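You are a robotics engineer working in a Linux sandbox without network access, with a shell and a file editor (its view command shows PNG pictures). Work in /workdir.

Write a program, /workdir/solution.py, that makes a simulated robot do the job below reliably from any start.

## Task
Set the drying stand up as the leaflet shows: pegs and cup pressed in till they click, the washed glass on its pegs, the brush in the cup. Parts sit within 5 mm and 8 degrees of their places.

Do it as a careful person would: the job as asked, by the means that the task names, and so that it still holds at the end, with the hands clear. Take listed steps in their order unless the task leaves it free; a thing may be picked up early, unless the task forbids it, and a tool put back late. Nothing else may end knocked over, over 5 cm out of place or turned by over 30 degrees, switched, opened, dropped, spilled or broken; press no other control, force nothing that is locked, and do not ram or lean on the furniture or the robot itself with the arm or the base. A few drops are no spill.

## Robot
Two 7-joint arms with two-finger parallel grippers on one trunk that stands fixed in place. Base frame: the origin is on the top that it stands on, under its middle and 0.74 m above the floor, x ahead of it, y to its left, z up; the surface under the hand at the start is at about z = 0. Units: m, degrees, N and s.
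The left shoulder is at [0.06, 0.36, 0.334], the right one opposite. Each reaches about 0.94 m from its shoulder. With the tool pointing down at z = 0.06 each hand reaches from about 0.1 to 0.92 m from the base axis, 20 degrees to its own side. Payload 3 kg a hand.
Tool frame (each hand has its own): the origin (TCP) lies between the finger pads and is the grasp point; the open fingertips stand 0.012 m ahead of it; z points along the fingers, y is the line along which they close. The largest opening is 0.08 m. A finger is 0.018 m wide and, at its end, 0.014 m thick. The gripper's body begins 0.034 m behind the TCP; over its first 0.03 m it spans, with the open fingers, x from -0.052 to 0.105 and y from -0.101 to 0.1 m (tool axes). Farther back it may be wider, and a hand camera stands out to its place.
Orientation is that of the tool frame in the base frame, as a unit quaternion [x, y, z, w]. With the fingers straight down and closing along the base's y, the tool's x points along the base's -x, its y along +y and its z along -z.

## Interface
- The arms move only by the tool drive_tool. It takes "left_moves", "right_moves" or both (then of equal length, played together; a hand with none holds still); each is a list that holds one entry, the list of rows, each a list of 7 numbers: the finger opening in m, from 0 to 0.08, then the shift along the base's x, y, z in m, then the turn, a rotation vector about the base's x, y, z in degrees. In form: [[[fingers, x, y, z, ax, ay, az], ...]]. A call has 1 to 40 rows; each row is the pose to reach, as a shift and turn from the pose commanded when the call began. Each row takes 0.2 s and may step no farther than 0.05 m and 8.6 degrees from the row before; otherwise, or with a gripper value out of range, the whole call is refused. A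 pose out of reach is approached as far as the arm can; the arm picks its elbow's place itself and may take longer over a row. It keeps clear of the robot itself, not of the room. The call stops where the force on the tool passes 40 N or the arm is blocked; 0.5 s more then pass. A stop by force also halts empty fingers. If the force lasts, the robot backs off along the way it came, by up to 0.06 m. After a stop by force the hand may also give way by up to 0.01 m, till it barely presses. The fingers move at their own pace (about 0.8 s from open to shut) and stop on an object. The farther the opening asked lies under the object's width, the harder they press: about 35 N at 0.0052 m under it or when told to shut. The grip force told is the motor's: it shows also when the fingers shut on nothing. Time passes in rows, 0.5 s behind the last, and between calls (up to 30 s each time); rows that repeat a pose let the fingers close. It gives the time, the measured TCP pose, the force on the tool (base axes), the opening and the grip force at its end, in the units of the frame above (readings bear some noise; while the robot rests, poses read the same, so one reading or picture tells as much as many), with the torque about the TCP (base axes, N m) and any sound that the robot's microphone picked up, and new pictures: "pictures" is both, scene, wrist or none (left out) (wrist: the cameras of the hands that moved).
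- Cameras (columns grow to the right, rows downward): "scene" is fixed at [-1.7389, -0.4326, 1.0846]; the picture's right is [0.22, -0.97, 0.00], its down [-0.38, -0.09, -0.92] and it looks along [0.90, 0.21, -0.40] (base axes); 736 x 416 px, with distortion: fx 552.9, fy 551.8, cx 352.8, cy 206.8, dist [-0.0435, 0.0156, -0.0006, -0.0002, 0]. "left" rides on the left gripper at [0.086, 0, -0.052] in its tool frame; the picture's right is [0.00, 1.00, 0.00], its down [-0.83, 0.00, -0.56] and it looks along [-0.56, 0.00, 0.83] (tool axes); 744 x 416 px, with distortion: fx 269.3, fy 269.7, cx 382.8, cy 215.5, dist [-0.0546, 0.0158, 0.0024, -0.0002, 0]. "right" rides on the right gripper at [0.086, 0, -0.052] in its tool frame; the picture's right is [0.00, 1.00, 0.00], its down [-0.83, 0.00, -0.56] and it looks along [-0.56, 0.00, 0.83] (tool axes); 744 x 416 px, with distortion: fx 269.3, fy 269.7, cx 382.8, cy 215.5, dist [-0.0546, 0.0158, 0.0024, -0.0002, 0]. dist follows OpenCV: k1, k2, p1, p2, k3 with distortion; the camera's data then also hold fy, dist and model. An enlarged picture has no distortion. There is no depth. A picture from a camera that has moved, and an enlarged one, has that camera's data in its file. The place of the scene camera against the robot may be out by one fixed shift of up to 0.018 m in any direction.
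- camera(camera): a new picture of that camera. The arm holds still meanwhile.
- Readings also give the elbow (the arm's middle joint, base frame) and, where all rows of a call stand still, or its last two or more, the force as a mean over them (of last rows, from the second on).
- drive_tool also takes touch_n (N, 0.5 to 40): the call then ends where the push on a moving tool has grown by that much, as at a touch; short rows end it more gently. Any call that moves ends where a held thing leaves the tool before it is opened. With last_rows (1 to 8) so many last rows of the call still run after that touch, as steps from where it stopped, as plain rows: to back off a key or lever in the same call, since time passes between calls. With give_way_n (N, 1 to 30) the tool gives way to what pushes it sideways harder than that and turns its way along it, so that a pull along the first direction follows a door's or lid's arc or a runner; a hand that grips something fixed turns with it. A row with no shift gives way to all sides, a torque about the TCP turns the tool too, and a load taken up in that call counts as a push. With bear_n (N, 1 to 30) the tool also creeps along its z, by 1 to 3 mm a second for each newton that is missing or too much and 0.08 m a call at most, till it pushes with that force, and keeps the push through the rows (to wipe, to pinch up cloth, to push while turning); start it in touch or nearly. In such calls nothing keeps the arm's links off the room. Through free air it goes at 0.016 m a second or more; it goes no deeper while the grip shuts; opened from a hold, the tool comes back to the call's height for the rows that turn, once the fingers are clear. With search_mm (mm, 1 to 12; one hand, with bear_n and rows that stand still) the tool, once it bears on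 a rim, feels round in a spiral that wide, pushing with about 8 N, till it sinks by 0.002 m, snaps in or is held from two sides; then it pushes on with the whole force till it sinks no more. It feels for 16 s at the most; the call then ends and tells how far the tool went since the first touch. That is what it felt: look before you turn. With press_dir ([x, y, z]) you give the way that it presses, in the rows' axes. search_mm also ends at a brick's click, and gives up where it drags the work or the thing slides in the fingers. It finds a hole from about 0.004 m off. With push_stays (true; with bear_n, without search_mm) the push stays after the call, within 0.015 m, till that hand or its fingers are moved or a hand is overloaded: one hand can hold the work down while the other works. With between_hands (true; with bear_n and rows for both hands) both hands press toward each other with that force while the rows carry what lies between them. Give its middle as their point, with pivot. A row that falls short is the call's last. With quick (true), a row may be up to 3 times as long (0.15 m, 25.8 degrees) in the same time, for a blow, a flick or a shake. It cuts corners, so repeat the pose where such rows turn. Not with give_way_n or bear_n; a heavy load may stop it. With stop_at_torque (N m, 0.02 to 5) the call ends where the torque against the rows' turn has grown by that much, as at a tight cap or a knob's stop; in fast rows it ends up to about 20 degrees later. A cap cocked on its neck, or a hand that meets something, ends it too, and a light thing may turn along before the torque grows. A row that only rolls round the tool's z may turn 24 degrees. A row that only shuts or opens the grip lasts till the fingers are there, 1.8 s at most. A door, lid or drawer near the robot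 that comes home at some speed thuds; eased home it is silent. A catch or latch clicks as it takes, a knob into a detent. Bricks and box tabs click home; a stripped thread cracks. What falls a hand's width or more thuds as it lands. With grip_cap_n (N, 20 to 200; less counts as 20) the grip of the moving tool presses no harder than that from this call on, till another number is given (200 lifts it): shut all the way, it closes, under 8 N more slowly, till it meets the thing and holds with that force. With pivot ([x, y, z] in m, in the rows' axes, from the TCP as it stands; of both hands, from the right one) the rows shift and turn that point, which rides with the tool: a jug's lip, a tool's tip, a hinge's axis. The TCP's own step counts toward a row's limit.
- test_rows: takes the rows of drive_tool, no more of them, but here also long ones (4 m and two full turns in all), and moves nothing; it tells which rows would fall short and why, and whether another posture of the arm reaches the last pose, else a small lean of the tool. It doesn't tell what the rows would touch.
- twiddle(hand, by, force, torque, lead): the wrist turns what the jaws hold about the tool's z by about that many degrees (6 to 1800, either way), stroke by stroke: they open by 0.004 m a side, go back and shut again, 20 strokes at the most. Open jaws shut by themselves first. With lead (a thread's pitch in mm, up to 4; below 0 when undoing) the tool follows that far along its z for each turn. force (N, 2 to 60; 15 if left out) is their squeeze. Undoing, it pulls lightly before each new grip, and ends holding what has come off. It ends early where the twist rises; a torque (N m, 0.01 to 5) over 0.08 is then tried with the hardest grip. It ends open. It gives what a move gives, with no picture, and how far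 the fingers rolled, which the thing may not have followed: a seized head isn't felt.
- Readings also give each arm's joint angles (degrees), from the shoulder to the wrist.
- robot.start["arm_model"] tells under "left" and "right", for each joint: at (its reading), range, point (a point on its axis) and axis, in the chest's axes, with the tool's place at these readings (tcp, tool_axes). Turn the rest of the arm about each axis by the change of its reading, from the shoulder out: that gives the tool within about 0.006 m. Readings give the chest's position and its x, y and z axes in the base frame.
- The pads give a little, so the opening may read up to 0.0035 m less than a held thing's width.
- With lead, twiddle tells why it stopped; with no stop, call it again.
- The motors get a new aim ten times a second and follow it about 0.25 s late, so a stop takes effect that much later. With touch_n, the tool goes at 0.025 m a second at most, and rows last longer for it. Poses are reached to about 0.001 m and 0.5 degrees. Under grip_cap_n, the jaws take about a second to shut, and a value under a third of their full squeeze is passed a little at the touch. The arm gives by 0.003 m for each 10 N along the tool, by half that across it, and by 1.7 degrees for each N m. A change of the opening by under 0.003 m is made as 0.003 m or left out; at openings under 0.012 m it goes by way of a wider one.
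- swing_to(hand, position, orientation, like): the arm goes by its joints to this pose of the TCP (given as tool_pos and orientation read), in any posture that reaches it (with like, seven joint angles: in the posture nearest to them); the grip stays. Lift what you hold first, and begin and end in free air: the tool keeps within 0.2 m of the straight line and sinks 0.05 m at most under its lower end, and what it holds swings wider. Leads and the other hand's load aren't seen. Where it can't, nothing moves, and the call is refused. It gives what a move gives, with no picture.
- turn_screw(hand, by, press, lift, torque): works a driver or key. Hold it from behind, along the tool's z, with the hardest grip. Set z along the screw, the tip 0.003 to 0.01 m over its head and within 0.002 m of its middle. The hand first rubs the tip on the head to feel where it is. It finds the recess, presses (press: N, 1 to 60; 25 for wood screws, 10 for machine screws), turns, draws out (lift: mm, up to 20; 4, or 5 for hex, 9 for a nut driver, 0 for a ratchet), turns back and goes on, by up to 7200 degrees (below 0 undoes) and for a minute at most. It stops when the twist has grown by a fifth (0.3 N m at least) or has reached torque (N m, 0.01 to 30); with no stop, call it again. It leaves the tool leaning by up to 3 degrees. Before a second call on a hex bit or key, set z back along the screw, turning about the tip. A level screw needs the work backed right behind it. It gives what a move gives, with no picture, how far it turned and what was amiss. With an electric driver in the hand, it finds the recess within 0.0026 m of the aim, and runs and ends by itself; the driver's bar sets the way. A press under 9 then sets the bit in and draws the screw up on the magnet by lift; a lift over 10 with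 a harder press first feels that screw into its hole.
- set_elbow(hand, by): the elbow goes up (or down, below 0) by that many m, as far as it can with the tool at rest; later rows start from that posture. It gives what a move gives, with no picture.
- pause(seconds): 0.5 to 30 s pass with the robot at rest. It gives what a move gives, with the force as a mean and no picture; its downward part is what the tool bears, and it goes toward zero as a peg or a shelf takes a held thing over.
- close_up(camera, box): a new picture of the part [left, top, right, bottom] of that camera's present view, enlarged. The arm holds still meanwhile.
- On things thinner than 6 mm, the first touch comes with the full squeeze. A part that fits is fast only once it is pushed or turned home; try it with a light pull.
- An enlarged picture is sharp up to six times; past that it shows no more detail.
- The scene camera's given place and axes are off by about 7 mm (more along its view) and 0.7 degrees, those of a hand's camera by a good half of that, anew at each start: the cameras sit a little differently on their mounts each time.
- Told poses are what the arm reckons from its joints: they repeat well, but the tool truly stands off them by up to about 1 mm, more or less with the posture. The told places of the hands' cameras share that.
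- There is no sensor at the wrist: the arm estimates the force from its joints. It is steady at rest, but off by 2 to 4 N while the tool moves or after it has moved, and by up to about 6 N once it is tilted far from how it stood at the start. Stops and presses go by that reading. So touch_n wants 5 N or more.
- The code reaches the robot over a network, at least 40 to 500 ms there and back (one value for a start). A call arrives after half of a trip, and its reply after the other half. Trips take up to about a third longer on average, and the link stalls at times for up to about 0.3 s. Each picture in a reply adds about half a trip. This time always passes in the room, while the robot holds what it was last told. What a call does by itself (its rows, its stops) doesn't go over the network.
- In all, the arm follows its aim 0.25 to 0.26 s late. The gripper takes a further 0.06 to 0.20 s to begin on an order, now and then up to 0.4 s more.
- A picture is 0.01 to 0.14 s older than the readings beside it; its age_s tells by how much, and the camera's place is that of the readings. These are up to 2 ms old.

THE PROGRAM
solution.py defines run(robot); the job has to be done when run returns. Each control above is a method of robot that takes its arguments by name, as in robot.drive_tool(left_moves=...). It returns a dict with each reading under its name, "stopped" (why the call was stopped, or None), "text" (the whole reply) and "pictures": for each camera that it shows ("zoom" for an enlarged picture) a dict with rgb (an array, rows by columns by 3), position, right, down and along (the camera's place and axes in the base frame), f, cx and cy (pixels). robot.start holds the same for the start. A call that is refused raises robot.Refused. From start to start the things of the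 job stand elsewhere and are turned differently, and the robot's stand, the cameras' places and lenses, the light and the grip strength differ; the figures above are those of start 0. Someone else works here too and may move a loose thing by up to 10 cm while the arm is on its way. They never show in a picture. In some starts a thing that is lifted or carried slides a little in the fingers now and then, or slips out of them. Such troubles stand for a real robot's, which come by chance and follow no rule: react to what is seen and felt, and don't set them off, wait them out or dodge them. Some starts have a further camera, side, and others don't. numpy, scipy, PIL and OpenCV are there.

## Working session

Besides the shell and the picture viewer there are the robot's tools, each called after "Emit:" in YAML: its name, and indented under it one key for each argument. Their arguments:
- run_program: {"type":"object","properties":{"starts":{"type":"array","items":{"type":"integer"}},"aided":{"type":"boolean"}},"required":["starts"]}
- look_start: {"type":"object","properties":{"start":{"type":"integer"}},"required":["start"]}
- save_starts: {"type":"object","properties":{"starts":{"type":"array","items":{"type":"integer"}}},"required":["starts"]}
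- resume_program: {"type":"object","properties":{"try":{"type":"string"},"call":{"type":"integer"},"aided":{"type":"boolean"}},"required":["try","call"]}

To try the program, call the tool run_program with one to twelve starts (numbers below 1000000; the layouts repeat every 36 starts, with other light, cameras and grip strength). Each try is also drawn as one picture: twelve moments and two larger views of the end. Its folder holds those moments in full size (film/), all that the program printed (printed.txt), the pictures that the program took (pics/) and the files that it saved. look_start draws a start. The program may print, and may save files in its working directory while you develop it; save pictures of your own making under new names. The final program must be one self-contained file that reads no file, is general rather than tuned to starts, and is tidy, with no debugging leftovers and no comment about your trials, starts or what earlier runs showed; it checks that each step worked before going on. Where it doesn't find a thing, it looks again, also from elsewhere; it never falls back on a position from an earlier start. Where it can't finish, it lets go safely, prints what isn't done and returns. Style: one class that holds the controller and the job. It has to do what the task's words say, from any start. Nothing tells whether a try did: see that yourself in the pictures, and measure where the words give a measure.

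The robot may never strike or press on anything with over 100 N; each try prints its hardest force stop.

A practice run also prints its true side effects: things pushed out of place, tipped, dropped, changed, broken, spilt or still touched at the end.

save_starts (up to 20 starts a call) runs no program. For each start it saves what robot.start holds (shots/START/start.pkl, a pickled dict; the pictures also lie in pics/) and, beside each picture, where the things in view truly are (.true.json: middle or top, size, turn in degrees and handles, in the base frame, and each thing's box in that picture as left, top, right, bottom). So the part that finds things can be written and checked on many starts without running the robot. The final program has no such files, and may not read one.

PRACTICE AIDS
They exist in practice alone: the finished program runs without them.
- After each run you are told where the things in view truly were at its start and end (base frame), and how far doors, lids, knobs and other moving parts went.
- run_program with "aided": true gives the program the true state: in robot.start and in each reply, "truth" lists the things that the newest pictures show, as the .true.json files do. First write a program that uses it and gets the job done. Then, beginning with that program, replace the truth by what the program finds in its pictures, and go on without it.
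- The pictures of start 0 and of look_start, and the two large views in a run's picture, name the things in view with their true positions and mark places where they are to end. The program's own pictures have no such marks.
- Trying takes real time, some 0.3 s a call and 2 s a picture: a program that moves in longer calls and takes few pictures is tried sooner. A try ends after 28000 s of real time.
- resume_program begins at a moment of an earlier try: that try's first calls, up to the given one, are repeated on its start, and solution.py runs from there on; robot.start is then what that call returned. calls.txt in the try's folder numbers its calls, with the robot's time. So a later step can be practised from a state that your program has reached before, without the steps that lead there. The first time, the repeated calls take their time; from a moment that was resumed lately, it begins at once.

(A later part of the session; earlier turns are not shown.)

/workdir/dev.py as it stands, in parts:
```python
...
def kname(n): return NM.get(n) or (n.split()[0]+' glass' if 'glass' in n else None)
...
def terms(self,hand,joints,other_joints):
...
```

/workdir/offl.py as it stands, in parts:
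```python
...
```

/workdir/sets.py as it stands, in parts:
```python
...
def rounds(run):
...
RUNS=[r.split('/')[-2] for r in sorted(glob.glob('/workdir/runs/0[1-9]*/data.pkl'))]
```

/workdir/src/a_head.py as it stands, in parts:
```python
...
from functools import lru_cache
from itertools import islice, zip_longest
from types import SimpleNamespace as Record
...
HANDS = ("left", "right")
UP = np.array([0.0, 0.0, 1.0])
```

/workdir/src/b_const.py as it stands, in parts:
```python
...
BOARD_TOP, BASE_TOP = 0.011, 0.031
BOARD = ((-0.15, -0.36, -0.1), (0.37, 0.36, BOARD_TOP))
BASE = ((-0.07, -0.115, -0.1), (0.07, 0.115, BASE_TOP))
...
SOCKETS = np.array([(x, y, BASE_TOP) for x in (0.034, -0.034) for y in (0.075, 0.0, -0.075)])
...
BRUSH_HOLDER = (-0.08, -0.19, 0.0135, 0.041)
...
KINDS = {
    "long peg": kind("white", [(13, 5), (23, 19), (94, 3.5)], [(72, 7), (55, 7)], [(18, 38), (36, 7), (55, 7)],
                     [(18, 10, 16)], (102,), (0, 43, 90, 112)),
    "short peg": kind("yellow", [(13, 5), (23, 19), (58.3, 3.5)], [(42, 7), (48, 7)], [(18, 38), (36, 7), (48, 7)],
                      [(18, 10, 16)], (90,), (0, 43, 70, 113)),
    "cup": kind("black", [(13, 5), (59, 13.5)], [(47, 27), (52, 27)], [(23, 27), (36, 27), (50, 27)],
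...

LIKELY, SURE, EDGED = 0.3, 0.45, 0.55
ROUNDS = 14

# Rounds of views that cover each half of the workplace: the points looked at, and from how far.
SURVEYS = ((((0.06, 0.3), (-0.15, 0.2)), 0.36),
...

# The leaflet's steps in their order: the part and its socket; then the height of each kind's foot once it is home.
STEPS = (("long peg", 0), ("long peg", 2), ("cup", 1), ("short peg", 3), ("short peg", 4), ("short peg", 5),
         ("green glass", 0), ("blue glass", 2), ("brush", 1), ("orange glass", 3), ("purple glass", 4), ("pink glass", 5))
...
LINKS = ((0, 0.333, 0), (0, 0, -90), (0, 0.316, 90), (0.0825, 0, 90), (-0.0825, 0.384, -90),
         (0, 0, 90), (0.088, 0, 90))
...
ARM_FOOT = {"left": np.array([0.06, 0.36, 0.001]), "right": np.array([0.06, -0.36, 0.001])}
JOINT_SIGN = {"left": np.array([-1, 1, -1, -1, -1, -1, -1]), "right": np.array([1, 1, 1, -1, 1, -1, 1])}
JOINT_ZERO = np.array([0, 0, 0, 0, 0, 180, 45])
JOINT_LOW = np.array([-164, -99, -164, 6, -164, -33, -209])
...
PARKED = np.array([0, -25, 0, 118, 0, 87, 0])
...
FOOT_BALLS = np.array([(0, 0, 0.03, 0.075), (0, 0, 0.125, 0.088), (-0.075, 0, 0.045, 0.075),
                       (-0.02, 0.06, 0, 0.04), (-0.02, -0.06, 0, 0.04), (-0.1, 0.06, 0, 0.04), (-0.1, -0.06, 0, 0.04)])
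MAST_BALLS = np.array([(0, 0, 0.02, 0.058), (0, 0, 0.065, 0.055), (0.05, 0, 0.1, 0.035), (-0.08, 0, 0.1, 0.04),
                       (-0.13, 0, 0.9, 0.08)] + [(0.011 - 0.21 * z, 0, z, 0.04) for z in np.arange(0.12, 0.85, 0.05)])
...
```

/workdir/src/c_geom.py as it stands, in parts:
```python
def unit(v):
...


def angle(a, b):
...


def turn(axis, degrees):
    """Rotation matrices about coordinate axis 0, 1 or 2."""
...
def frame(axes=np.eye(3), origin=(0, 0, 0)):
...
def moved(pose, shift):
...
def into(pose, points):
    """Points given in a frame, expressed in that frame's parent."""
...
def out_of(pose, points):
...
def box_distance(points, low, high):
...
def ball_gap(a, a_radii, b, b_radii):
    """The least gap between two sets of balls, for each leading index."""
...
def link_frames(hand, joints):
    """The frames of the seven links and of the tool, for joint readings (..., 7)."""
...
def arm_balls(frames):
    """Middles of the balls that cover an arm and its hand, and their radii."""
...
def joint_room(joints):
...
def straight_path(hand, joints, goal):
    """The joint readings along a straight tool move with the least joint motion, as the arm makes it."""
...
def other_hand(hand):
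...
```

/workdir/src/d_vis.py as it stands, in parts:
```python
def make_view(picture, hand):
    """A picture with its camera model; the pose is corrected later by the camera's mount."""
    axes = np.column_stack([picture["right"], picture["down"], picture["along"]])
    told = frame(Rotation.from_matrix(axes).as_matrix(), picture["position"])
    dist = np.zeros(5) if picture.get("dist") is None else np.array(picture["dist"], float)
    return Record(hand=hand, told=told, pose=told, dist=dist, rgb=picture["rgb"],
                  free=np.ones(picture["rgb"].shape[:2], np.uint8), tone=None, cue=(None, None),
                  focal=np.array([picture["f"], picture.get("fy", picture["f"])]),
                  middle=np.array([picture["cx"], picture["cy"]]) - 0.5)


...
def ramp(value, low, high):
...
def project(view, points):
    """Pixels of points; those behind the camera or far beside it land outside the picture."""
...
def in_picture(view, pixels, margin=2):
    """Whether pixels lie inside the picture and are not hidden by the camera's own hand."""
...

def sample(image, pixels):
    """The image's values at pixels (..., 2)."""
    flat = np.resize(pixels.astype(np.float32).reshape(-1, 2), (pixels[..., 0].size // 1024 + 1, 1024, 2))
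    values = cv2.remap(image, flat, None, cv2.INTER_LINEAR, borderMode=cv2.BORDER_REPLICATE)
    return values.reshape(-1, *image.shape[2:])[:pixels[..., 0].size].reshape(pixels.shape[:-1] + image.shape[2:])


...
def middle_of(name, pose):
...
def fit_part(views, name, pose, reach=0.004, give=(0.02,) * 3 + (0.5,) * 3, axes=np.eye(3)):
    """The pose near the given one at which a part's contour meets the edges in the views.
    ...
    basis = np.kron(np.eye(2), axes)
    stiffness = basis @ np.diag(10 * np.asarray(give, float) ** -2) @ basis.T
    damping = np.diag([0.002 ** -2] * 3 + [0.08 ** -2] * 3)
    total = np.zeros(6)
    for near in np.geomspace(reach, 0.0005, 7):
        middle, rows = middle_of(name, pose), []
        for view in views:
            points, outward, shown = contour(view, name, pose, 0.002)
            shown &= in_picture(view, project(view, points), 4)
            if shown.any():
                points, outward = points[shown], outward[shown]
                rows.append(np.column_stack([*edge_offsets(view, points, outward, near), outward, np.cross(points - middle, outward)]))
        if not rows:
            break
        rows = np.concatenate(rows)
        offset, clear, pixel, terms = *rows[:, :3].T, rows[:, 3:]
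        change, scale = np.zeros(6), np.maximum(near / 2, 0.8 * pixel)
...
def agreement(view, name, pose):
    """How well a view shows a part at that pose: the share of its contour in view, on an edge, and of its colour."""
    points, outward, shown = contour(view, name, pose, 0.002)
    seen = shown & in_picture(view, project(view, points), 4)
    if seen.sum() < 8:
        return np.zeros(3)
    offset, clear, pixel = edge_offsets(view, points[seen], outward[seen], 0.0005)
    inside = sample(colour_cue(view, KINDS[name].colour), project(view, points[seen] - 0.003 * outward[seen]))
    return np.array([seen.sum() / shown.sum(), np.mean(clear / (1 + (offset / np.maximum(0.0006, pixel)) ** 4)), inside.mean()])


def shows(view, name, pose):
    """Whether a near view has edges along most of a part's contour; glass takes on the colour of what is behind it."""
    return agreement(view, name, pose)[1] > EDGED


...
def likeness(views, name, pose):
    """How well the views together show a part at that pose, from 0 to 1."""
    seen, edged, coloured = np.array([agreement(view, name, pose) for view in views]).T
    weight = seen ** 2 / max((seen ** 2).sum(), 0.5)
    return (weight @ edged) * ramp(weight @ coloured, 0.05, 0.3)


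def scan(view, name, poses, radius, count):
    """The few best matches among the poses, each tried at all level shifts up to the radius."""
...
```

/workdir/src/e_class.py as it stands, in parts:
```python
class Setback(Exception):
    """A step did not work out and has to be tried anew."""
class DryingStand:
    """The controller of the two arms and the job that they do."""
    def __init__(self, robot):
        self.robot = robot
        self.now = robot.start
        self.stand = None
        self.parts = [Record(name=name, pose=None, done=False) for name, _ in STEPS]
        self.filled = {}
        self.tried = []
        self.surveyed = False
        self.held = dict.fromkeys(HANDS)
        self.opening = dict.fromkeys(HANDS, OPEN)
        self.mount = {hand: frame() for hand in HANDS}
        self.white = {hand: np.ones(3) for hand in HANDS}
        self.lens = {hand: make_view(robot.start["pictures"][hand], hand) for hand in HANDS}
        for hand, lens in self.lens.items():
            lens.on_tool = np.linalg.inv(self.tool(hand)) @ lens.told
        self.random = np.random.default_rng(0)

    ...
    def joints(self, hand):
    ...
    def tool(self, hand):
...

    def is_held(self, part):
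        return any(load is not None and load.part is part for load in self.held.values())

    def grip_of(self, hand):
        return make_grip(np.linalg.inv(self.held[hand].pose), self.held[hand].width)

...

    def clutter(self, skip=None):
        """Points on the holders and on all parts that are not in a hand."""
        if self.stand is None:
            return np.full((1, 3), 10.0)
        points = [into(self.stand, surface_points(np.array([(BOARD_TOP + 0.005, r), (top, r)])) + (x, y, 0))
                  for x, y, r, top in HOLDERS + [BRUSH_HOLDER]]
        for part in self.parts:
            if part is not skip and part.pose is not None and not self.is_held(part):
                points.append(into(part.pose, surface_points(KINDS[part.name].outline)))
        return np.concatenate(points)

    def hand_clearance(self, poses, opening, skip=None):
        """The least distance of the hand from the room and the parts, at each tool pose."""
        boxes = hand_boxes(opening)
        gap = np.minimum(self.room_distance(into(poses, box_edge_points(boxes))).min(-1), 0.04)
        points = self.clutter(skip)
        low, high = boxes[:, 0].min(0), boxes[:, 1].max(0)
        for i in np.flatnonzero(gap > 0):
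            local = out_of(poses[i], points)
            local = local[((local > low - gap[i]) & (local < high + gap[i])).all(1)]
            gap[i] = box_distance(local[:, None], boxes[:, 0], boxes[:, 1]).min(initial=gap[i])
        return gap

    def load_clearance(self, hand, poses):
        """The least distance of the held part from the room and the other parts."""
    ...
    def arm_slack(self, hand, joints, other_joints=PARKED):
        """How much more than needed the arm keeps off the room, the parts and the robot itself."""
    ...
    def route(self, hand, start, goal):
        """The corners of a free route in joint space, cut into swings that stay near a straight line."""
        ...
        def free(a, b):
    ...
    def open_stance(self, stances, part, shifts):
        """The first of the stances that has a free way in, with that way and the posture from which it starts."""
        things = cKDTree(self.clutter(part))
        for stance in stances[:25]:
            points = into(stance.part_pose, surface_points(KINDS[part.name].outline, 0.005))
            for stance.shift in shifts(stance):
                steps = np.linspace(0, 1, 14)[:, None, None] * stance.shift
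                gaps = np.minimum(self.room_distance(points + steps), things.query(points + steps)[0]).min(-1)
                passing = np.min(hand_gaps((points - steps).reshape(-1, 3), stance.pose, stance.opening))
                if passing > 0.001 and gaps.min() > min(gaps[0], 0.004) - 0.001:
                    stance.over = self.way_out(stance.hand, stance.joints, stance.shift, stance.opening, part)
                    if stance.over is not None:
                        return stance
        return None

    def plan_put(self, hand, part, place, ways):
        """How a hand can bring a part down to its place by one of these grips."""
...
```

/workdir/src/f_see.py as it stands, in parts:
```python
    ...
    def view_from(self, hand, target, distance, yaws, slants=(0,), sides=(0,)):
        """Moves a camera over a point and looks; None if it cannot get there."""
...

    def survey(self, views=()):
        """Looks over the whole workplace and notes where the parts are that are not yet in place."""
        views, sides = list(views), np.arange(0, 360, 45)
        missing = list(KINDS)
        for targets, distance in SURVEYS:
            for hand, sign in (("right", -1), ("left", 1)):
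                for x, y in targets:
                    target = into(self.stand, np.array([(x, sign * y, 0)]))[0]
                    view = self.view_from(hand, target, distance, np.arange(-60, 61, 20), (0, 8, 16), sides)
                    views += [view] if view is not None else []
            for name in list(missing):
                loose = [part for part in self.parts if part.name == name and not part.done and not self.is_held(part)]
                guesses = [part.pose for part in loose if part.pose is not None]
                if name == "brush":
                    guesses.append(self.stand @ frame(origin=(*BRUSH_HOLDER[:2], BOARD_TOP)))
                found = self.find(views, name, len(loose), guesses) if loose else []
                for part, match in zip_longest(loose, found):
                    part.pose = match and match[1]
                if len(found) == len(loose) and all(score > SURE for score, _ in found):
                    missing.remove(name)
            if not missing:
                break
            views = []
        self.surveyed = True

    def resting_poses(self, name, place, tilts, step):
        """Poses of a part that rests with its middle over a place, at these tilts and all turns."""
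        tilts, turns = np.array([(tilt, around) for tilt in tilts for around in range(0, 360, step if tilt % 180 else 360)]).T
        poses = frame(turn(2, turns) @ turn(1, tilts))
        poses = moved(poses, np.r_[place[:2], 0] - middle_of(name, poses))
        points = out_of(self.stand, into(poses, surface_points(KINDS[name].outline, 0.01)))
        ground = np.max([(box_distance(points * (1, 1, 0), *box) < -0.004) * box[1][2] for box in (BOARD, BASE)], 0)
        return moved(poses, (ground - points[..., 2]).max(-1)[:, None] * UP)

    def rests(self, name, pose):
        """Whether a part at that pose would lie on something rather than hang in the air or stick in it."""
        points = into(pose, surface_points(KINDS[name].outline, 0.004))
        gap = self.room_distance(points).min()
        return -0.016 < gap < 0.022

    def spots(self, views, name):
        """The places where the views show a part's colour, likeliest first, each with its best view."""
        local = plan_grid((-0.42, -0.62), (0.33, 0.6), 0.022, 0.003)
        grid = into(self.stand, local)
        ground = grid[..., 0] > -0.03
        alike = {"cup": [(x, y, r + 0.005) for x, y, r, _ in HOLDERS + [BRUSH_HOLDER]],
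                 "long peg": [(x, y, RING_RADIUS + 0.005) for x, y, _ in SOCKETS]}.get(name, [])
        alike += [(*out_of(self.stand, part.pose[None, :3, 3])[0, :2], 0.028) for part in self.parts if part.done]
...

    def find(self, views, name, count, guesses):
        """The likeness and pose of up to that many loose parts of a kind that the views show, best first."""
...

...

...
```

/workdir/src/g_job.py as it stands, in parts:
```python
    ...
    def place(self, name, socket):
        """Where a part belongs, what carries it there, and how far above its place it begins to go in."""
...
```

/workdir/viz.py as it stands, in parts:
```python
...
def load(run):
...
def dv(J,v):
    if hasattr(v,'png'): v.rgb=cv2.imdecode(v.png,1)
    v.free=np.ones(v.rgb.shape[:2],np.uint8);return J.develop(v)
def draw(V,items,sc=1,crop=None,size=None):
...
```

View /workdir/tmp/v.png

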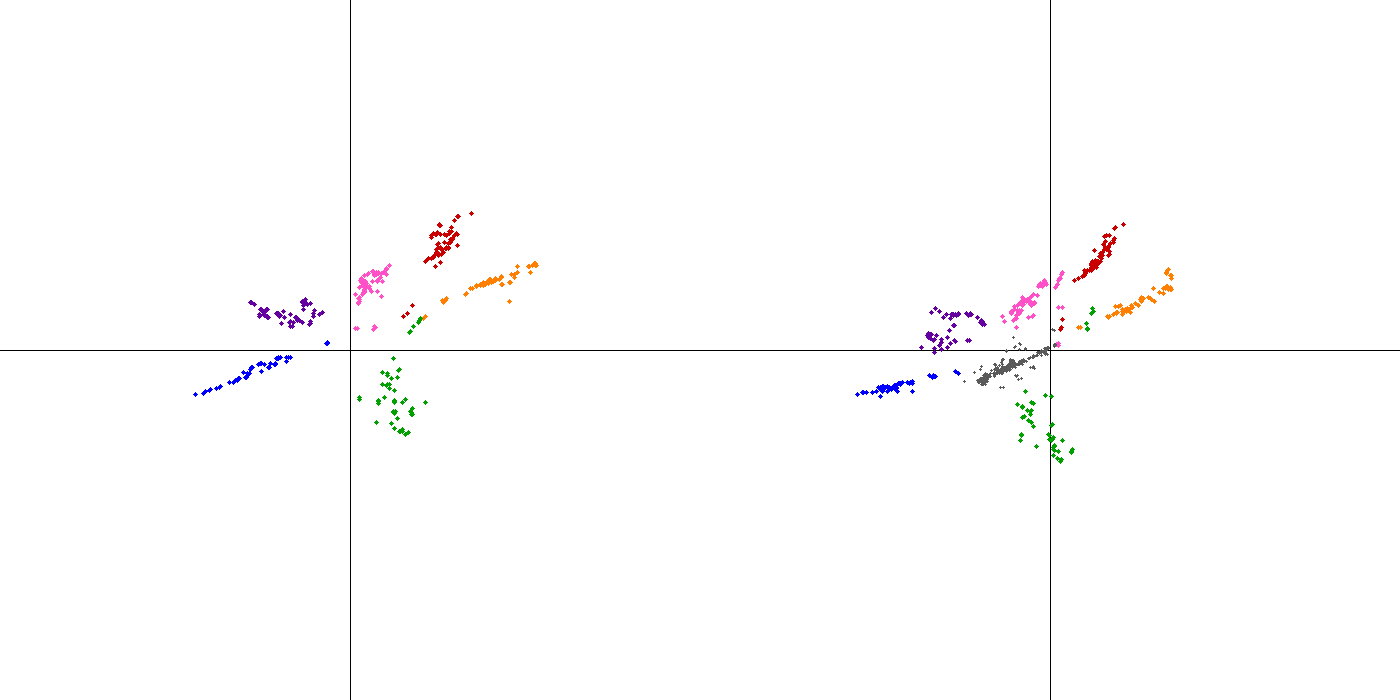

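```bash
cd /workdir && python - <<'E'
from sets import *
import collections
for run in RUNS[3:]:
    J,VS=load(run);c=collections.Counter()
    for v in VS:
        for t in v.truth or []:
            if not kname(t['name']): c[(t['name'][:12],tuple(t['centre']),t.get('yaw'))]+=1
    print(run,dict(c))
print([t for t in VS[0].truth if not kname(t['name'])]);print([t for t in VS[0].truth if kname(t['name'])][0])
E
```

```text
011_start1 {('slate drying', (0.355, 0.002, 0.021), -90.0): 31, ('drying stand', (0.622, 0.002, 0.144), -90.0): 29, ('blue work bo', (0.465, 0.002, 0.021), -90.0): 31}
012_start1 {('slate drying', (0.355, 0.002, 0.021), -90.0): 43, ('drying stand', (0.622, 0.002, 0.144), -90.0): 41, ('blue work bo', (0.465, 0.002, 0.021), -90.0): 43}
012_start2 {('slate drying', (0.355, 0.002, 0.021), -90.0): 42, ('drying stand', (0.622, 0.002, 0.144), -90.0): 53, ('blue work bo', (0.465, 0.002, 0.021), -90.0): 59, ('yellow plug', (0.327, 0.748, 0.018), 148.0): 5, ('blue plug', (0.269, 0.748, 0.018), 148.0): 5, ('wand dock', (0.454, 0.785, 0.069), -90.0): 3, ('yellow lead', (0.324, 0.885, 0.014), None): 1, ('blue ice sec', (0.482, 0.324, -0.298), -90.0): 2, ('teal drip ca', (0.377, 0.314, -0.303), -90.0): 4, ('slate drying', (0.355, 0.001, 0.021), -90.0): 17}
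017_start1 {('slate drying', (0.355, 0.002, 0.021), -90.0): 84, ('drying stand', (0.622, 0.002, 0.144), -90.0): 78, ('blue work bo', (0.465, 0.002, 0.021), -90.0): 86, ('yellow plug', (0.327, 0.748, 0.018), 148.0): 2, ('wand dock', (0.454, 0.785, 0.069), -90.0): 2, ('blue plug', (0.269, 0.748, 0.018), 148.0): 2}
017_start2 {('slate drying', (0.355, 0.002, 0.021), -90.0): 83, ('drying stand', (0.622, 0.002, 0.144), -90.0): 75, ('blue work bo', (0.465, 0.002, 0.021), -90.0): 79, ('yellow plug', (0.327, 0.748, 0.018), 148.0): 7, ('blue plug', (0.269, 0.748, 0.018), 148.0): 7, ('wand dock', (0.454, 0.785, 0.069), -90.0): 1, ('yellow lead', (0.324, 0.885, 0.014), None): 1, ('blue ice sec', (0.482, 0.324, -0.298), -90.0): 4, ('teal drip ca', (0.377, 0.314, -0.303), -90.0): 8}
017_start4 {('slate drying', (0.355, -0.098, 0.021), -90.0): 21, ('drying stand', (0.622, -0.098, 0.144), -90.0): 21, ('blue work bo', (0.465, -0.098, 0.021), -90.0): 21}
018_start0 {('drying stand', (0.572, 0.052, 0.144), -90.0): 95, ('slate drying', (0.305, 0.052, 0.021), -90.0): 39, ('blue work bo', (0.415, 0.052, 0.021), -90.0): 99, ('yellow plug', (0.277, 0.798, 0.018), 148.0): 4, ('blue plug', (0.219, 0.798, 0.018), 148.0): 3, ('wand dock', (0.404, 0.835, 0.069), -90.0): 4, ('yellow lead', (0.274, 0.935, 0.014), None): 2, ('slate drying', (0.305, 0.051, 0.021), -90.0): 60, ('pipe base', (0.357, 0.544, -0.279), -90.0): 1}
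018_start2 {('slate drying', (0.355, 0.002, 0.021), -90.0): 37, ('drying stand', (0.622, 0.002, 0.144), -90.0): 90, ('blue work bo', (0.465, 0.002, 0.021), -90.0): 96, ('yellow plug', (0.327, 0.748, 0.018), 148.0): 5, ('blue plug', (0.269, 0.748, 0.018), 148.0): 5, ('wand dock', (0.454, 0.785, 0.069), -90.0): 3, ('yellow lead', (0.324, 0.885, 0.014), None): 2, ('blue ice sec', (0.482, 0.324, -0.298), -90.0): 1, ('teal drip ca', (0.377, 0.314, -0.303), -90.0): 4, ('slate drying', (0.355, 0.001, 0.021), -90.0): 61}
018_start26 {('drying stand', (0.572, 0.052, 0.144), -90.0): 76, ('slate drying', (0.305, 0.052, 0.021), -90.0): 46, ('blue work bo', (0.415, 0.052, 0.021), -90.0): 156, ('teal drip ca', (0.327, 0.364, -0.303), -90.0): 3, ('titanium nai', (0.317, 0.264, -0.312), -90.0): 5, ('blue plug', (0.219, 0.798, 0.018), 148.0): 5, ('yellow plug', (0.277, 0.798, 0.018), 148.0): 8, ('white cerami', (0.227, 0.374, -0.323), -90.0): 1, ('wand dock', (0.404, 0.835, 0.069), -90.0): 5, ('yellow lead', (0.274, 0.935, 0.014), None): 2, ('slate drying', (0.304, 0.052, 0.021), -90.0): 110, ('pipe base', (0.357, 0.544, -0.279), -90.0): 1, ('drying stand', (0.571, 0.052, 0.144), -90.0): 60}
018_start3 {('drying stand', (0.572, -0.048, 0.144), -90.0): 47, ('slate drying', (0.305, -0.048, 0.021), -90.0): 52, ('blue work bo', (0.415, -0.048, 0.021), -90.0): 52, ('yellow plug', (0.277, 0.698, 0.018), 148.0): 3, ('wand dock', (0.404, 0.735, 0.069), -90.0): 3, ('blue plug', (0.219, 0.698, 0.018), 148.0): 3}
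018_start30 {('slate drying', (0.355, 0.002, 0.021), -90.0): 111, ('drying stand', (0.622, 0.002, 0.144), -90.0): 101, ('blue work bo', (0.465, 0.002, 0.021), -90.0): 111, ('yellow plug', (0.327, 0.748, 0.018), 148.0): 5, ('blue plug', (0.269, 0.748, 0.018), 148.0): 5, ('wand dock', (0.454, 0.785, 0.069), -90.0): 5, ('yellow lead', (0.324, 0.885, 0.014), None): 2, ('coil stand', (0.414, 0.9, 0.056), -90.0): 2}
018_start4 {('slate drying', (0.355, -0.098, 0.021), -90.0): 85, ('drying stand', (0.622, -0.098, 0.144), -90.0): 79, ('blue work bo', (0.465, -0.098, 0.021), -90.0): 84, ('yellow plug', (0.327, 0.648, 0.018), 148.0): 3, ('blue plug', (0.269, 0.648, 0.018), 148.0): 3, ('wand dock', (0.454, 0.685, 0.069), -90.0): 2, ('yellow lead', (0.324, 0.785, 0.014), None): 1}
[{'name': 'slate drying base', 'centre': [0.355, -0.098, 0.021], 'size': [0.23, 0.14, 0.02], 'yaw': -90.0, 'tilt': 0, 'foot_top_z': [0.011, 0.031]}, {'name': 'drying stand leaflet', 'centre': [0.622, -0.098, 0.144], 'size': [0.42, 0.193, 0.265], 'yaw': -90.0, 'tilt': 0, 'foot_top_z': [0.011, 0.276]}, {'name': 'blue work board', 'centre': [0.465, -0.098, 0.021], 'size': [0.72, 0.52, 0.041], 'yaw': -90.0, 'tilt': 0, 'foot_top_z': [0.0, 0.041]}]
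{'name': 'green glass downstem', 'centre': [0.476, -0.443, 0.057], 'size': [0.025, 0.025, 0.092], 'yaw': 103.0, 'tilt': 0, 'foot_top_z': [0.011, 0.103]}
```

```bash
cd /workdir && cat >> viz.py <<'E'
E
cat > state.py <<'E'
from viz import *
def joints_of(hand,F):
    prev=frame(origin=ARM_FOOT[hand]);q=[]
    for i,(a,d,al) in enumerate(LINKS):
        m=turn(0,al).T@prev[:3,:3].T@F[i][:3,:3];q.append(np.degrees(np.arctan2(m[1,0],m[0,0])));prev=F[i]
    j=(np.array(q)-JOINT_ZERO)*JOINT_SIGN[hand];return (j-JOINT_LOW+4)%360+JOINT_LOW-4
def setq(J,h,q):
    T=link_frames(h,q)[7];J.now[h+'_joint angles']=list(q);J.now[h+'_tool_pos']=T[:3,3];J.now[h+'_orientation']=Rotation.from_matrix(T[:3,:3]).as_quat()
def at(run,call):
    J,VS=load(run);v=[v for v in VS if v.call<=call][-1];J.now=dict(J.now)
    J.parts=[Record(name=n,pose=p,done=d) for n,p,d in v.parts]
    for p in J.parts:
        if p.done: J.filled[int(np.linalg.norm(into(J.stand,SOCKETS)[:,:2]-p.pose[:2,3],axis=1).argmin())]=p
    for h in HANDS:
        setq(J,h,joints_of(h,v.bodies[h][0]));J.opening[h]=v.bodies[h][2];J.now[h+'_gripper_width']=v.bodies[h][2]
        if v.held[h]:
            n,pose,w=v.held[h];c=[p for p in J.parts if p.name==n and not p.done];J.opening[h]=0
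            J.held[h]=Record(part=c[0] if len(c)==1 else min(c,key=lambda p:np.linalg.norm(p.pose[:3,3]-J.tool(h)[:3,3])),pose=pose,width=w)
    return J,v
E
cat > t_r.py <<'E'
from state import *
np.set_printoptions(precision=0,suppress=True)
J,v=at('018_start3',108);J2,v2=at('018_start3',126)
J.held={'left':J2.held['left'],'right':None};J.held['left'].part=[p for p in J.parts if p.name=='cup'][0];J.opening['left']=0
q=J.joints('left');q=straight_path('left',q,moved(J.tool('left'),-0.06*(J.tool('right')@v.held['right'][1])[:3,2]))[-1];setq(J,'left',q);setq(J,'right',PARKED)
pl=J.place('cup',1);st=J.plan_put('left',J.held['left'].part,pl,[J.grip_of('left')])
print(q,st.over,st.cost,J2.joints('left'))
path=np.linspace(q,st.over,15);P=link_frames('left',path)[:,7]
print(J.arm_slack('left',path)*1000,J.hand_clearance(P,0)*1000,J.load_clearance('left',P)*1000,joint_room(path),sep='\n')
t=time.time();print(J.route('left',q,st.over),time.time()-t)
E
OPENBLAS_NUM_THREADS=1 python t_r.py
```

```text
[ -62.   52.   59.  155.   70.   56. -133.] [  34.   27.   24.  114.  -12.   72. -175.] 1.7401204180580803 [  -4.   23.   47.  138. -115.    6.   90.]
[32. 25. 16. 16. 19. -5. -9. -9. -2. 11. 13. 27. 51. 54. 66.]
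[ 24.   8.  -9.  -8. -16. -21. -22. -22. -18.  -9. -14. -10.   0.  28.  34.]
[42. 35. 34. 40. 37. 23. 11.  1. -5. -8. -7. -1.  9. 25. 47.]
[19. 22. 25. 28. 31. 34. 37. 40. 43. 46. 46. 43. 40. 37. 34.]
None 8.012965202331543
```

```bash
cd /workdir && cat >> t_r.py <<'E'
def show(a,b):
    path=np.linspace(a,b,15);P=link_frames('left',path)[:,7]
    print(J.arm_slack('left',path)*1000,J.hand_clearance(P,0)*1000,J.load_clearance('left',P)*1000,P[:,:3,3].T*1000,sep='\n');print()
PK=PARKED.copy();PK[6]=-150
show(q,PK);show(PK,st.over)
for h in (0.05,0.1,0.2):
    p=straight_path('left',q,moved(link_frames('left',q)[7],h*UP));print(None if p is None else p[-1])
E
OPENBLAS_NUM_THREADS=1 python t_r.py | tail -18
```

```text
None 8.031301736831665
[ 32.  30.  25.  33.  54.  86.  85.  63.  47.  39.  41.  52.  73. 103. 142.]
[24. 13. -0. -2.  4. 22. 40. 40. 40. 40. 40. 40. 40. 40. 40.]
[ 42.  49.  62.  49.  53.  64.  65.  83.  97. 109. 126. 141. 164. 179. 190.]
[[339. 345. 355. 367. 383. 401. 421. 441. 460. 477. 490. 497. 498. 491. 477.]
 [104. 122. 143. 166. 189. 213. 235. 256. 274. 290. 304. 316. 329. 343. 360.]
 [152. 131. 115. 107. 107. 115. 132. 157. 191. 232. 280. 334. 392. 451. 511.]]

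[142. 118.  99.  83.  73.  67.  66.  70.  79.  92. 110. 121. 125. 107.  66.]
[40. 40. 40. 40. 40. 40. 40. 40. 40. 40. 40. 40. 40. 40. 34.]
[190. 176. 166. 159. 152. 136. 124. 115. 109. 107. 108. 101.  68.  50.  47.]
[[477. 492. 503. 510. 514. 514. 510. 502. 490. 475. 455. 431. 404. 373. 340.]
 [360. 331. 301. 269. 237. 204. 171. 139. 107.  76.  46.  19.  -7. -30. -50.]
 [511. 487. 462. 437. 410. 382. 354. 326. 297. 268. 239. 210. 182. 154. 127.]]

[ -70.   44.   71.  159.   74.   59. -128.]
[ -83.   40.   87.  163.   78.   61. -122.]
[-106.   47.  116.  166.   80.   57. -105.]
```

```bash
cd /workdir && cat > t_acc.py <<'E'
from state import *
exec('def terms'+open('dev.py').read().split('def terms')[1])
np.set_printoptions(precision=0,suppress=True)
rows=[]
for run in ['018_start0','018_start2','018_start3','018_start4','018_start26','018_start30']:
    J,VS=load(run)
    for v in VS:
        if v.caller in('take','view_from','check_load','hand_over'):
            h=v.hand;q=joints_of(h,v.bodies[h][0]);o=joints_of(other_hand(h),v.bodies[other_hand(h)][0])
            b,r=arm_balls(link_frames(h,q));fb=lambda B:1000*ball_gap(b[8:],r[8:],B[:,:3],B[:,3])
            rows.append((run[4:],v.call,v.caller,h,q,np.r_[fb(MAST_BALLS),fb(FOOT_BALLS+np.r_[ARM_FOOT[h],0]),fb(FOOT_BALLS+np.r_[ARM_FOOT[other_hand(h)],0]),terms(None,h,q[None],o)[0][1:]]))
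for k,n in enumerate(['mast','own foot','other foot','arm-other','hand-other','own upper','own fore']):
    print(n)
    for r in sorted(rows,key=lambda r:r[5][k])[:5]: print('  ',*r)
E
OPENBLAS_NUM_THREADS=1 python t_acc.py
```

```text
mast
   start26 167 take left [ 37.  16.  29. 140.   9.  66.  18.] [ 13. 177. 188. 185. 185. 208. 173.]
   start0 124 take left [ 156.   22.  -76.  163. -155.  -17.  -14.] [ 20.  28. 296. 234. 351.  17. 156.]
   start26 291 view_from right [ 41. -12.  32. 152.  13.  73.   3.] [ 38. 178. 261. 173. 186. 128. 176.]
   start4 176 take left [  45.   26.   25.  142.  -38.   -6. -180.] [ 50. 172.  59. 129.  78. 250. 164.]
   start26 304 view_from left [ 36. -10.  29. 156.  12.  79.  19.] [ 61. 114. 293. 230. 241. 104. 164.]
own foot
   start4 126 take left [ 16.   2. -40. 169.  42.  66.  -6.] [287.  15. 597. 534. 574.  19. 184.]
   start0 124 take left [ 156.   22.  -76.  163. -155.  -17.  -14.] [ 20.  28. 296. 234. 351.  17. 156.]
   start26 630 take right [ 38.   2.  -4. 170.  32.  52.   7.] [149.  41. 400. 365. 404.  75. 198.]
   start26 595 take right [ 37.   1.  -4. 170.  32.  52.   7.] [152.  43. 402. 368. 406.  76. 198.]
   start26 540 take right [ 37.   2.  -4. 169.  32.  52.   6.] [152.  43. 402. 368. 406.  76. 198.]
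other foot
   start3 95 take right [ 42.  35.  38. 123. -12.  28. -77.] [ 86. 166.  11.  47.  38. 245. 165.]
   start30 241 take right [53. 49. 23. 88. 18. 65. 52.] [167. 153.  17.  50.  42. 327. 179.]
   start4 244 take left [ 53.  58.  32.  71.   5.  50. -83.] [157. 142.  22.  91.  50. 327. 164.]
   start26 611 take left [ 39.  44.  35. 106.  20.  56.  52.] [139. 158.  26. 125.  57. 269. 156.]
   start26 521 take left [ 40.  44.  34. 107.  21.  56.  52.] [139. 158.  27. 126.  57. 268. 156.]
arm-other
   start2 145 take right [ 47.  60.  39.  73. -38.  59. -61.] [183. 139.  61.  26.  85. 305. 153.]
   start30 137 take right [  53.   62.   32.   66.  -40.   57. -173.] [155. 136.  31.  34.  58. 310. 198.]
   start26 340 take right [  61.   50.   14.   85.  -21.   32. -189.] [137. 152.  29.  40.  55. 301. 183.]
   start2 212 take right [50. 46. 26. 94. 11. 55. 60.] [179. 156.  28.  42.  44. 315. 177.]
   start3 95 take right [ 42.  35.  38. 123. -12.  28. -77.] [ 86. 166.  11.  47.  38. 245. 165.]
hand-other
   start3 95 take right [ 42.  35.  38. 123. -12.  28. -77.] [ 86. 166.  11.  47.  38. 245. 165.]
   start30 241 take right [53. 49. 23. 88. 18. 65. 52.] [167. 153.  17.  50.  42. 327. 179.]
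   start2 212 take right [50. 46. 26. 94. 11. 55. 60.] [179. 156.  28.  42.  44. 315. 177.]
   start4 244 take left [ 53.  58.  32.  71.   5.  50. -83.] [157. 142.  22.  91.  50. 327. 164.]
   start2 221 hand_over left [   0.    1.    8.  152.   66.   80. -153.] [278. 177. 484.  99.  53. 115. 157.]
own upper
   start0 124 take left [ 156.   22.  -76.  163. -155.  -17.  -14.] [ 20.  28. 296. 234. 351.  17. 156.]
   start4 126 take left [ 16.   2. -40. 169.  42.  66.  -6.] [287.  15. 597. 534. 574.  19. 184.]
   start30 168 take left [-14.  -6.  19. 169.  91.  16.  96.] [269.  90. 599. 484. 578.  31. 172.]
   start2 176 take left [ -3.  -3.  12. 170.  79.   5. 114.] [279.  78. 600. 492. 591.  35. 180.]
   start30 252 hand_over left [ 22. -35.  45. 164. 132.  23. -36.] [122. 166. 332. 162. 149.  39. 201.]
own fore
   start30 248 check_load right [ 27.  17.  -9. 144.  77. 104.  35.] [225. 177. 387. 443. 362. 218. 125.]
   start2 122 check_load left [  -7.   17.   34.  130.   46.   95. -125.] [252. 177. 368. 408. 341. 195. 126.]
   start0 146 check_load left [-13.  13.  44. 130.  37.  88.  58.] [255. 178. 374. 378. 341. 203. 131.]
   start30 220 hand_over right [ 33.  12. -27. 148.  69.  88. -52.] [282. 176. 489. 121.  62. 190. 134.]
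   start2 5 view_from left [ 10.   8.  37. 105.  10.  99.  27.] [250. 179. 370. 133. 227. 281. 140.]
```

```bash
cd /workdir && cat > ed.py <<'E'
def sub(f,a,b,n=1):
    f=f if '/' in f or f.endswith('.py') else f'/workdir/src/{f}.py'
    s=open(f).read();assert s.count(a)>=1,(f,a);open(f,'w').write(s.replace(a,b) if n==0 else s.replace(a,b,n))
def cut(f,start,end,new):
    "replace from the text start up to (not including) the text end"
    f=f'/workdir/src/{f}.py';s=open(f).read();i=s.index(start);j=len(s) if end is None else s.index(end,i+1);open(f,'w').write(s[:i]+new+s[j:])
E
python - <<'E'
from ed import *
# ---- vision helpers
sub('d_vis','''free=np.ones(picture["rgb"].shape[:2], np.uint8), tone=None, cue=(None, None),''','''free=np.ones(picture["rgb"].shape[:2], np.uint8), tone=None, cue=(None, None), cover=None,''')
sub('d_vis','''def sample(image, pixels):''','''def shade(view, points):
    """Notes how near to the camera known things come at each pixel, from points on them."""
    depths = out_of(view.pose, points)[:, 2]
    view.cover = np.full(view.free.shape, 9, np.float32)
    for depth, *pixel in sorted(np.column_stack([depths, project(view, points)])[depths > 0.03].tolist(), reverse=True):
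        cv2.circle(view.cover, np.int32(pixel), int(0.004 * view.focal[0] / depth), depth + 0.008, -1)


def in_sight(view, points):
    """Whether points show in the picture, with neither the hand nor a known thing in front of them."""
    pixels = project(view, points)
    open_ = view.cover is None or out_of(view.pose, points)[:, 2] < sample(view.cover, pixels)
    return in_picture(view, pixels, 4) & open_


def sample(image, pixels):''')
sub('d_vis','shown &= in_picture(view, project(view, points), 4)','shown &= in_sight(view, points)')
sub('d_vis','seen = shown & in_picture(view, project(view, points), 4)','seen = shown & in_sight(view, points)')
sub('d_vis','''    return agreement(view, name, pose)[1] > EDGED''','''    seen, edged, _ = agreement(view, name, pose)
    return seen > 0.2 and edged > EDGED''')
sub('d_vis','ramp(weight @ coloured, 0.05, 0.3)','ramp(weight @ coloured / (0.5 if name == "brush" else 1), 0.05, 0.3)')
sub('b_const','ROUNDS = 14','ROUNDS = 24')
cut('b_const','# Rounds of views','# The leaflet','''# Rounds of views over the workplace: the points looked at on either side of the base, and from how far.
SURVEYS = [[(x, side * y, distance) for side in (-1, 1) for x, y in points] for points, distance in (
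    (((0.06, 0.3), (-0.15, 0.2)), 0.36),
    (((0.09, 0.08), (0.14, 0.34), (-0.02, 0.46), (-0.08, 0.27), (-0.2, 0.17), (-0.15, 0.04)), 0.28))]

''')
cut('f_see','    def survey(','    def spots(','''    def survey(self, views=()):
        """Looks for the parts whose place is in doubt: first round where they were, then all over the workplace."""
        were = [out_of(self.stand, core_of(part.name, part.pose)[None])[0] for part in self.parts if not part.sure and part.pose is not None]
        near = [(x + dx, y + dy, 0.28) for x, y, _ in were for dx, dy in ((0, -0.05), (-0.04, 0.03), (0.04, 0.03))]
        views = list(views)
        for targets in filter(None, [near] + SURVEYS):
            for x, y, distance in targets:
                target = into(self.stand, np.array([(x, y, 0)]))[0] + self.random.normal(0, 0.01, 3)
                hand = "left" if target[1] > 0 else "right"
                views.append(self.view_from(hand, target, distance, np.arange(-60, 61, 20), (0, 8, 16), np.arange(0, 360, 45)))
            views, doubtful = list(filter(None, views)), [part for part in self.parts if not part.sure]
            for view in views:
                shade(view, self.clutter(doubtful))
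            for name in KINDS:
                self.locate(views, [part for part in doubtful if part.name == name], SURE if targets is not SURVEYS[-1] else LIKELY)
            if all(part.sure for part in self.parts):
                break
            views = []
        self.surveyed = True

    def height_of(self, name, poses):
        """How far a part at these poses is above resting on the table, the board or the base."""
        points = out_of(self.stand, into(poses, skin(name, 0.005)))
        ground = np.max([(box_distance(points * (1, 1, 0), *box) < -0.003) * box[1][2] for box in (BOARD, BASE)], 0)
        return (points[..., 2] - ground).min(-1)

    def resting_poses(self, name, place, tilts, step):
        """Poses of a part that rests with its middle over a place, at these tilts and all turns."""
        tilts, turns = np.array([(tilt, around) for tilt in tilts for around in range(0, 360, step if tilt % 180 else 360)]).T
        poses = frame(turn(2, turns) @ turn(1, tilts))
        poses = moved(poses, np.r_[place[:2], 0] - middle_of(name, poses))
        return moved(poses, -self.height_of(name, poses)[:, None] * UP)

    def settle(self, views, name, guess):
        """The likeness and pose of a resting part near a guessed pose; one that stands is taken to stand upright."""
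        pose = fit_part(views, name, guess, 0.005)
        middle, upright = middle_of(name, pose), angle(pose[:3, 2], UP) < 20
        rest = frame(origin=middle - KINDS[name].length / 2 * UP) if upright else pose
        height, matches = self.height_of(name, rest), []
        if -0.016 < height < 0.03:
            matches.append((0.85 * likeness(views, name, pose), pose))
        if abs(height) < 0.014:
            ray = np.mean([unit(view.pose[:3, 3] - middle) for view in views], 0)
            give = (0.02, 0.02, 0.0004) + (0.003 if upright else 0.05,) * 3
            rest = fit_part(views, name, moved(rest, -height * ray / max(ray[2], 0.5)), 0.004, give)
            matches.append((likeness(views, name, rest), rest))
        return max(matches, key=lambda match: match[0], default=(0, pose))

''')
cut('f_see','    def find(',None,'''    def locate(self, views, parts, enough):
        """Gives parts of one kind the poses at which the views show that kind best; those like enough are sure."""
        if not parts:
            return
        name, found = parts[0].name, []
        known = [(1, part.pose) for part in self.parts if part.sure and part.name == name]

        def weigh(guess):
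            seeing = [view for view in views if in_picture(view, project(view, middle_of(name, guess)))]
            if seeing:
                found.append(self.settle(seeing, name, guess))
                found.sort(key=lambda match: -match[0])
                found[:] = [match for i, match in enumerate(found) if all(
                    np.linalg.norm(core_of(name, match[1]) - core_of(name, pose)) > 0.02 for _, pose in known + found[:i])]

        for part in parts:
            if part.pose is not None:
                weigh(part.pose)
        if name == "brush":
            weigh(self.stand @ frame(origin=(*BRUSH_HOLDER[:2], BOARD_TOP)))
        for place, view in islice(self.spots(views, name), 8 + 4 * len(parts)):
            plain = [core_of(name, pose) for score, pose in known + found if score > PLAIN]
            if len(plain) >= len(known) + len(parts):
                break
            if all(np.linalg.norm((core - place)[:2]) > KINDS[name].length / 3 for core in plain):
                poses = self.resting_poses(name, place, KINDS[name].tilts, 12)
                for pose in scan(view, name, poses, 0.012 + 0.45 * KINDS[name].length, 4):
                    weigh(fit_part([view], name, pose, 0.005, (0.02, 0.02, 0.005, 0.3, 0.3, 0.3)))
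        for part, (score, pose) in zip(parts, found):
            if score > LIKELY:
                part.pose, part.sure = pose, score > enough

    def doubt(self, part):
        part.sure = self.surveyed = False

    def review(self, view, part):
        """The pose of a part as a view from near by shows it; if it or a neighbour is gone, that is a setback."""
        for other in self.parts:
            if other is not part and other.sure and not other.done and np.linalg.norm((other.pose - part.pose)[:2, 3]) < 0.24:
                shade(view, self.clutter([other]))
                pose = fit_part([view], other.name, other.pose, 0.005, (0.004,) * 3 + (0.1,) * 3)
                if agreement(view, other.name, pose)[0] > 0.7 and likeness([view], other.name, pose) < 0.15:
                    self.doubt(other)
        shade(view, self.clutter([part]))
        flipped = part.pose @ frame(turn(0, 180), 2 * KINDS[part.name].core * UP)
        poses = [self.settle([view], part.name, guess)[1] for guess in (part.pose, flipped)]
        pose = max(poses, key=lambda pose: agreement(view, part.name, pose)[1] - 0.1 * (pose is poses[1]))
        if not shows(view, part.name, pose):
            self.doubt(part)
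        if not self.surveyed:
            raise Setback(f"things round the {part.name} are no longer where they were")
        return pose
''')
sub('b_const','LIKELY, SURE, EDGED = 0.3, 0.45, 0.55','LIKELY, SURE, PLAIN, EDGED = 0.3, 0.45, 0.55, 0.55')
sub('e_class','self.parts = [Record(name=name, pose=None, done=False) for name, _ in STEPS]','self.parts = [Record(name=name, pose=None, sure=False, done=False) for name, _ in STEPS]')
sub('e_class','''    def clutter(self, skip=None):
        """Points on the holders and on all parts that are not in a hand."""''','''    def clutter(self, skip=()):
        """Points on the holders and on the parts, but for those to skip and those in a hand."""''')
sub('e_class','''        parts = [part for part in self.parts if part is not skip and part.pose is not None and not self.is_held(part)]''',
'''        skip = [*skip, *(load.part for load in self.held.values() if load)]
        parts = [part for part in self.parts if part.pose is not None and all(part is not other for other in skip)]''')
cut('e_class','    def is_held(','    def grip_of','')
sub('e_class','points = self.clutter(skip)','points = self.clutter([skip])')
sub('e_class','things = cKDTree(self.clutter(part))','things = cKDTree(self.clutter([part]))')
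sub('a_head','from itertools import islice, zip_longest','from itertools import islice')
sub('viz.py','v.free=np.ones(v.rgb.shape[:2],np.uint8);','v.free=np.ones(v.rgb.shape[:2],np.uint8);v.cover=None;')
E
cat > t_f2.py <<'E'
from sets import *
import os
np.set_printoptions(precision=0,suppress=True)
only=os.environ.get('K','')
for run in sys.argv[1:]:
    J,rs=rounds(run)
    for g,ts in rs[:4]:
        for G in ([g] if len(g)<=12 else [g[:-12],g[-12:]]):
            V=[dv(J,v) for v in G];out=[];t0=time.time()
            J.parts=[Record(name=n,pose=p,done=d,sure=True) for n,p,d in G[-1].parts if d]
            for v in V: shade(v,J.clutter())
            S={};settle=DryingStand.settle
            def spy(*a):
                r=settle(J,*a);S[id(r[1])]=r;return r
            J.settle=spy
            for n in KINDS:
                T=[t for t in ts if kname(t['name'])==n]
                if not T or only and n[:3] not in only: continue
                P=[Record(name=n,pose=None,done=False,sure=False) for t in T];J.locate(V,P,SURE)
                for P_ in P:
                    p=P_.pose
                    if p is None: out.append(f'{n[:3]}MISSING');continue
                    t=min(T,key=lambda t:np.linalg.norm(middle_of(n,p)-t['centre']));e=np.linalg.norm(middle_of(n,p)-t['centre'])*1000;a=abs(angle(p[:3,2],UP)-t['tilt'])
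                    out.append(f'{n[:3]}{S[id(p)][0]*100:.0f}'+(f'!!{e:.0f}mm{a:.0f}d' if e>3.5 or a>6 else ''))
            print(run[2:].replace('_start',':'),G[0].call,len(G),f'{time.time()-t0:.0f}s',*out,flush=True)
            for v in V: v.tone=v.rgb=v.free=v.ground=v.cue=v.cover=None
E
export OPENBLAS_NUM_THREADS=1; (python t_f2.py 018_start0 018_start2 018_start3 018_start4 017_start1 > o0.txt 2>&1 & python t_f2.py 018_start26 018_start30 017_start2 017_start4 > o1.txt 2>&1; wait); cat o0.txt o1.txt
```

```text
8:0 5 11 41s lon68 lon50 sho71 sho69 sho68 cup54 bru59 gre75 blu78 ora74 pur66 pin72
8:0 34 12 34s lon59 lon51 sho67 sho66 sho63 cup57 bru63 gre64 blu68 ora62 pur54 pin59
8:0 325 4 2s ora85 pur70 pin86
8:0 335 12 13s ora58 pur55 pin56
8:2 5 11 17s lon65 lon65 sho64 sho63 sho62 cup63 bru65 gre62 blu67 ora67 pur65 pin54
8:2 30 12 46s lon74 lon47 sho57 sho54 sho51 cup50 bru39 gre51 blu45 ora68 pur49 pin57
8:2 249 4 7s bru64 gre69 blu49 ora67!!4mm18d pur62 pin68
8:2 259 12 26s bru41 gre55 blu45 ora60 pur47 pin52
8:3 5 11 33s lon55 lon55 sho80 sho77 sho75 cup74 bru68 gre74 blu78 ora72 pur61 pin71
8:3 179 4 8s sho80 shoMISSING bru77 gre67 blu77 ora78!!4mm11d pur57 pin70!!8mm11d
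8:3 189 12 11s sho73 sho70 bru55 gre60 blu58 ora60 pur63 pin65
8:4 5 11 15s lon73 lon71 sho80 sho75 sho73 cup85 bru71 gre74 blu77 ora67 pur76 pin81
8:4 271 4 2s bru77 ora75 pur77 pin72
8:4 281 12 5s bru77 ora79 pur73 pin79
7:1 5 11 13s lon76 lon64 sho82 sho78 sho77 cup82 bru74 gre77 blu71 ora77 pur75 pin84
8:26 5 11 15s lon70 lon58 sho79 sho78 sho66 cup82 bru72 gre81 blu81 ora79 pur75 pin75
8:26 131 4 6s sho82 sho78 sho62 bru64 gre73 blu80 ora69 pur75 pin72
8:26 141 12 15s sho76 sho71 sho66 bru52 gre71 blu73 ora61 pur70 pin72
8:26 224 4 5s sho83 sho76 bru68 gre77 blu89 ora73 pur78 pin78
8:26 234 12 20s sho64 sho54 bru44 gre69 blu65 ora63 pur71 pin71
8:26 273 4 5s sho81 sho71 bru71 gre71 blu79 ora78 pur74 pin81
8:26 283 12 11s sho71 sho69 bru68 gre58 blu56 ora62 pur61 pin84
8:30 5 11 18s lon77 lon73 sho80 sho80 sho79 cup87 bru74 gre74 blu73 ora79 pur71 pin75
8:30 69 4 7s lon90 sho84 sho79 sho77 cup91 bru73 gre69 blu81 ora86 pur65 pin75
8:30 79 12 15s lon74 sho80 sho78 sho77 cup82 bru73 gre76 blu78 ora69 pur61 pin71
8:30 173 4 9s sho81 sho79 sho76 bru73 gre40!!14mm28d blu79 ora86 pur77!!4mm26d pin74
8:30 183 12 13s sho80 sho79 sho79 bru72 gre72 blu76 ora67 pur61 pin69
7:2 5 11 18s lon67 lon67 sho62 sho61 sho58 cup62 bru63 gre60 blu65 ora64 pur63!!4mm1d pin51
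7:2 30 12 47s lon71 lon45 sho60 sho52 sho50 cup50 bru40 gre50 blu43 ora62 pur49 pin56
7:4 5 11 13s lon73 lon72 sho81 sho74 sho73 cup85 bru69 gre74 blu78 ora66 pur75 pin80
```

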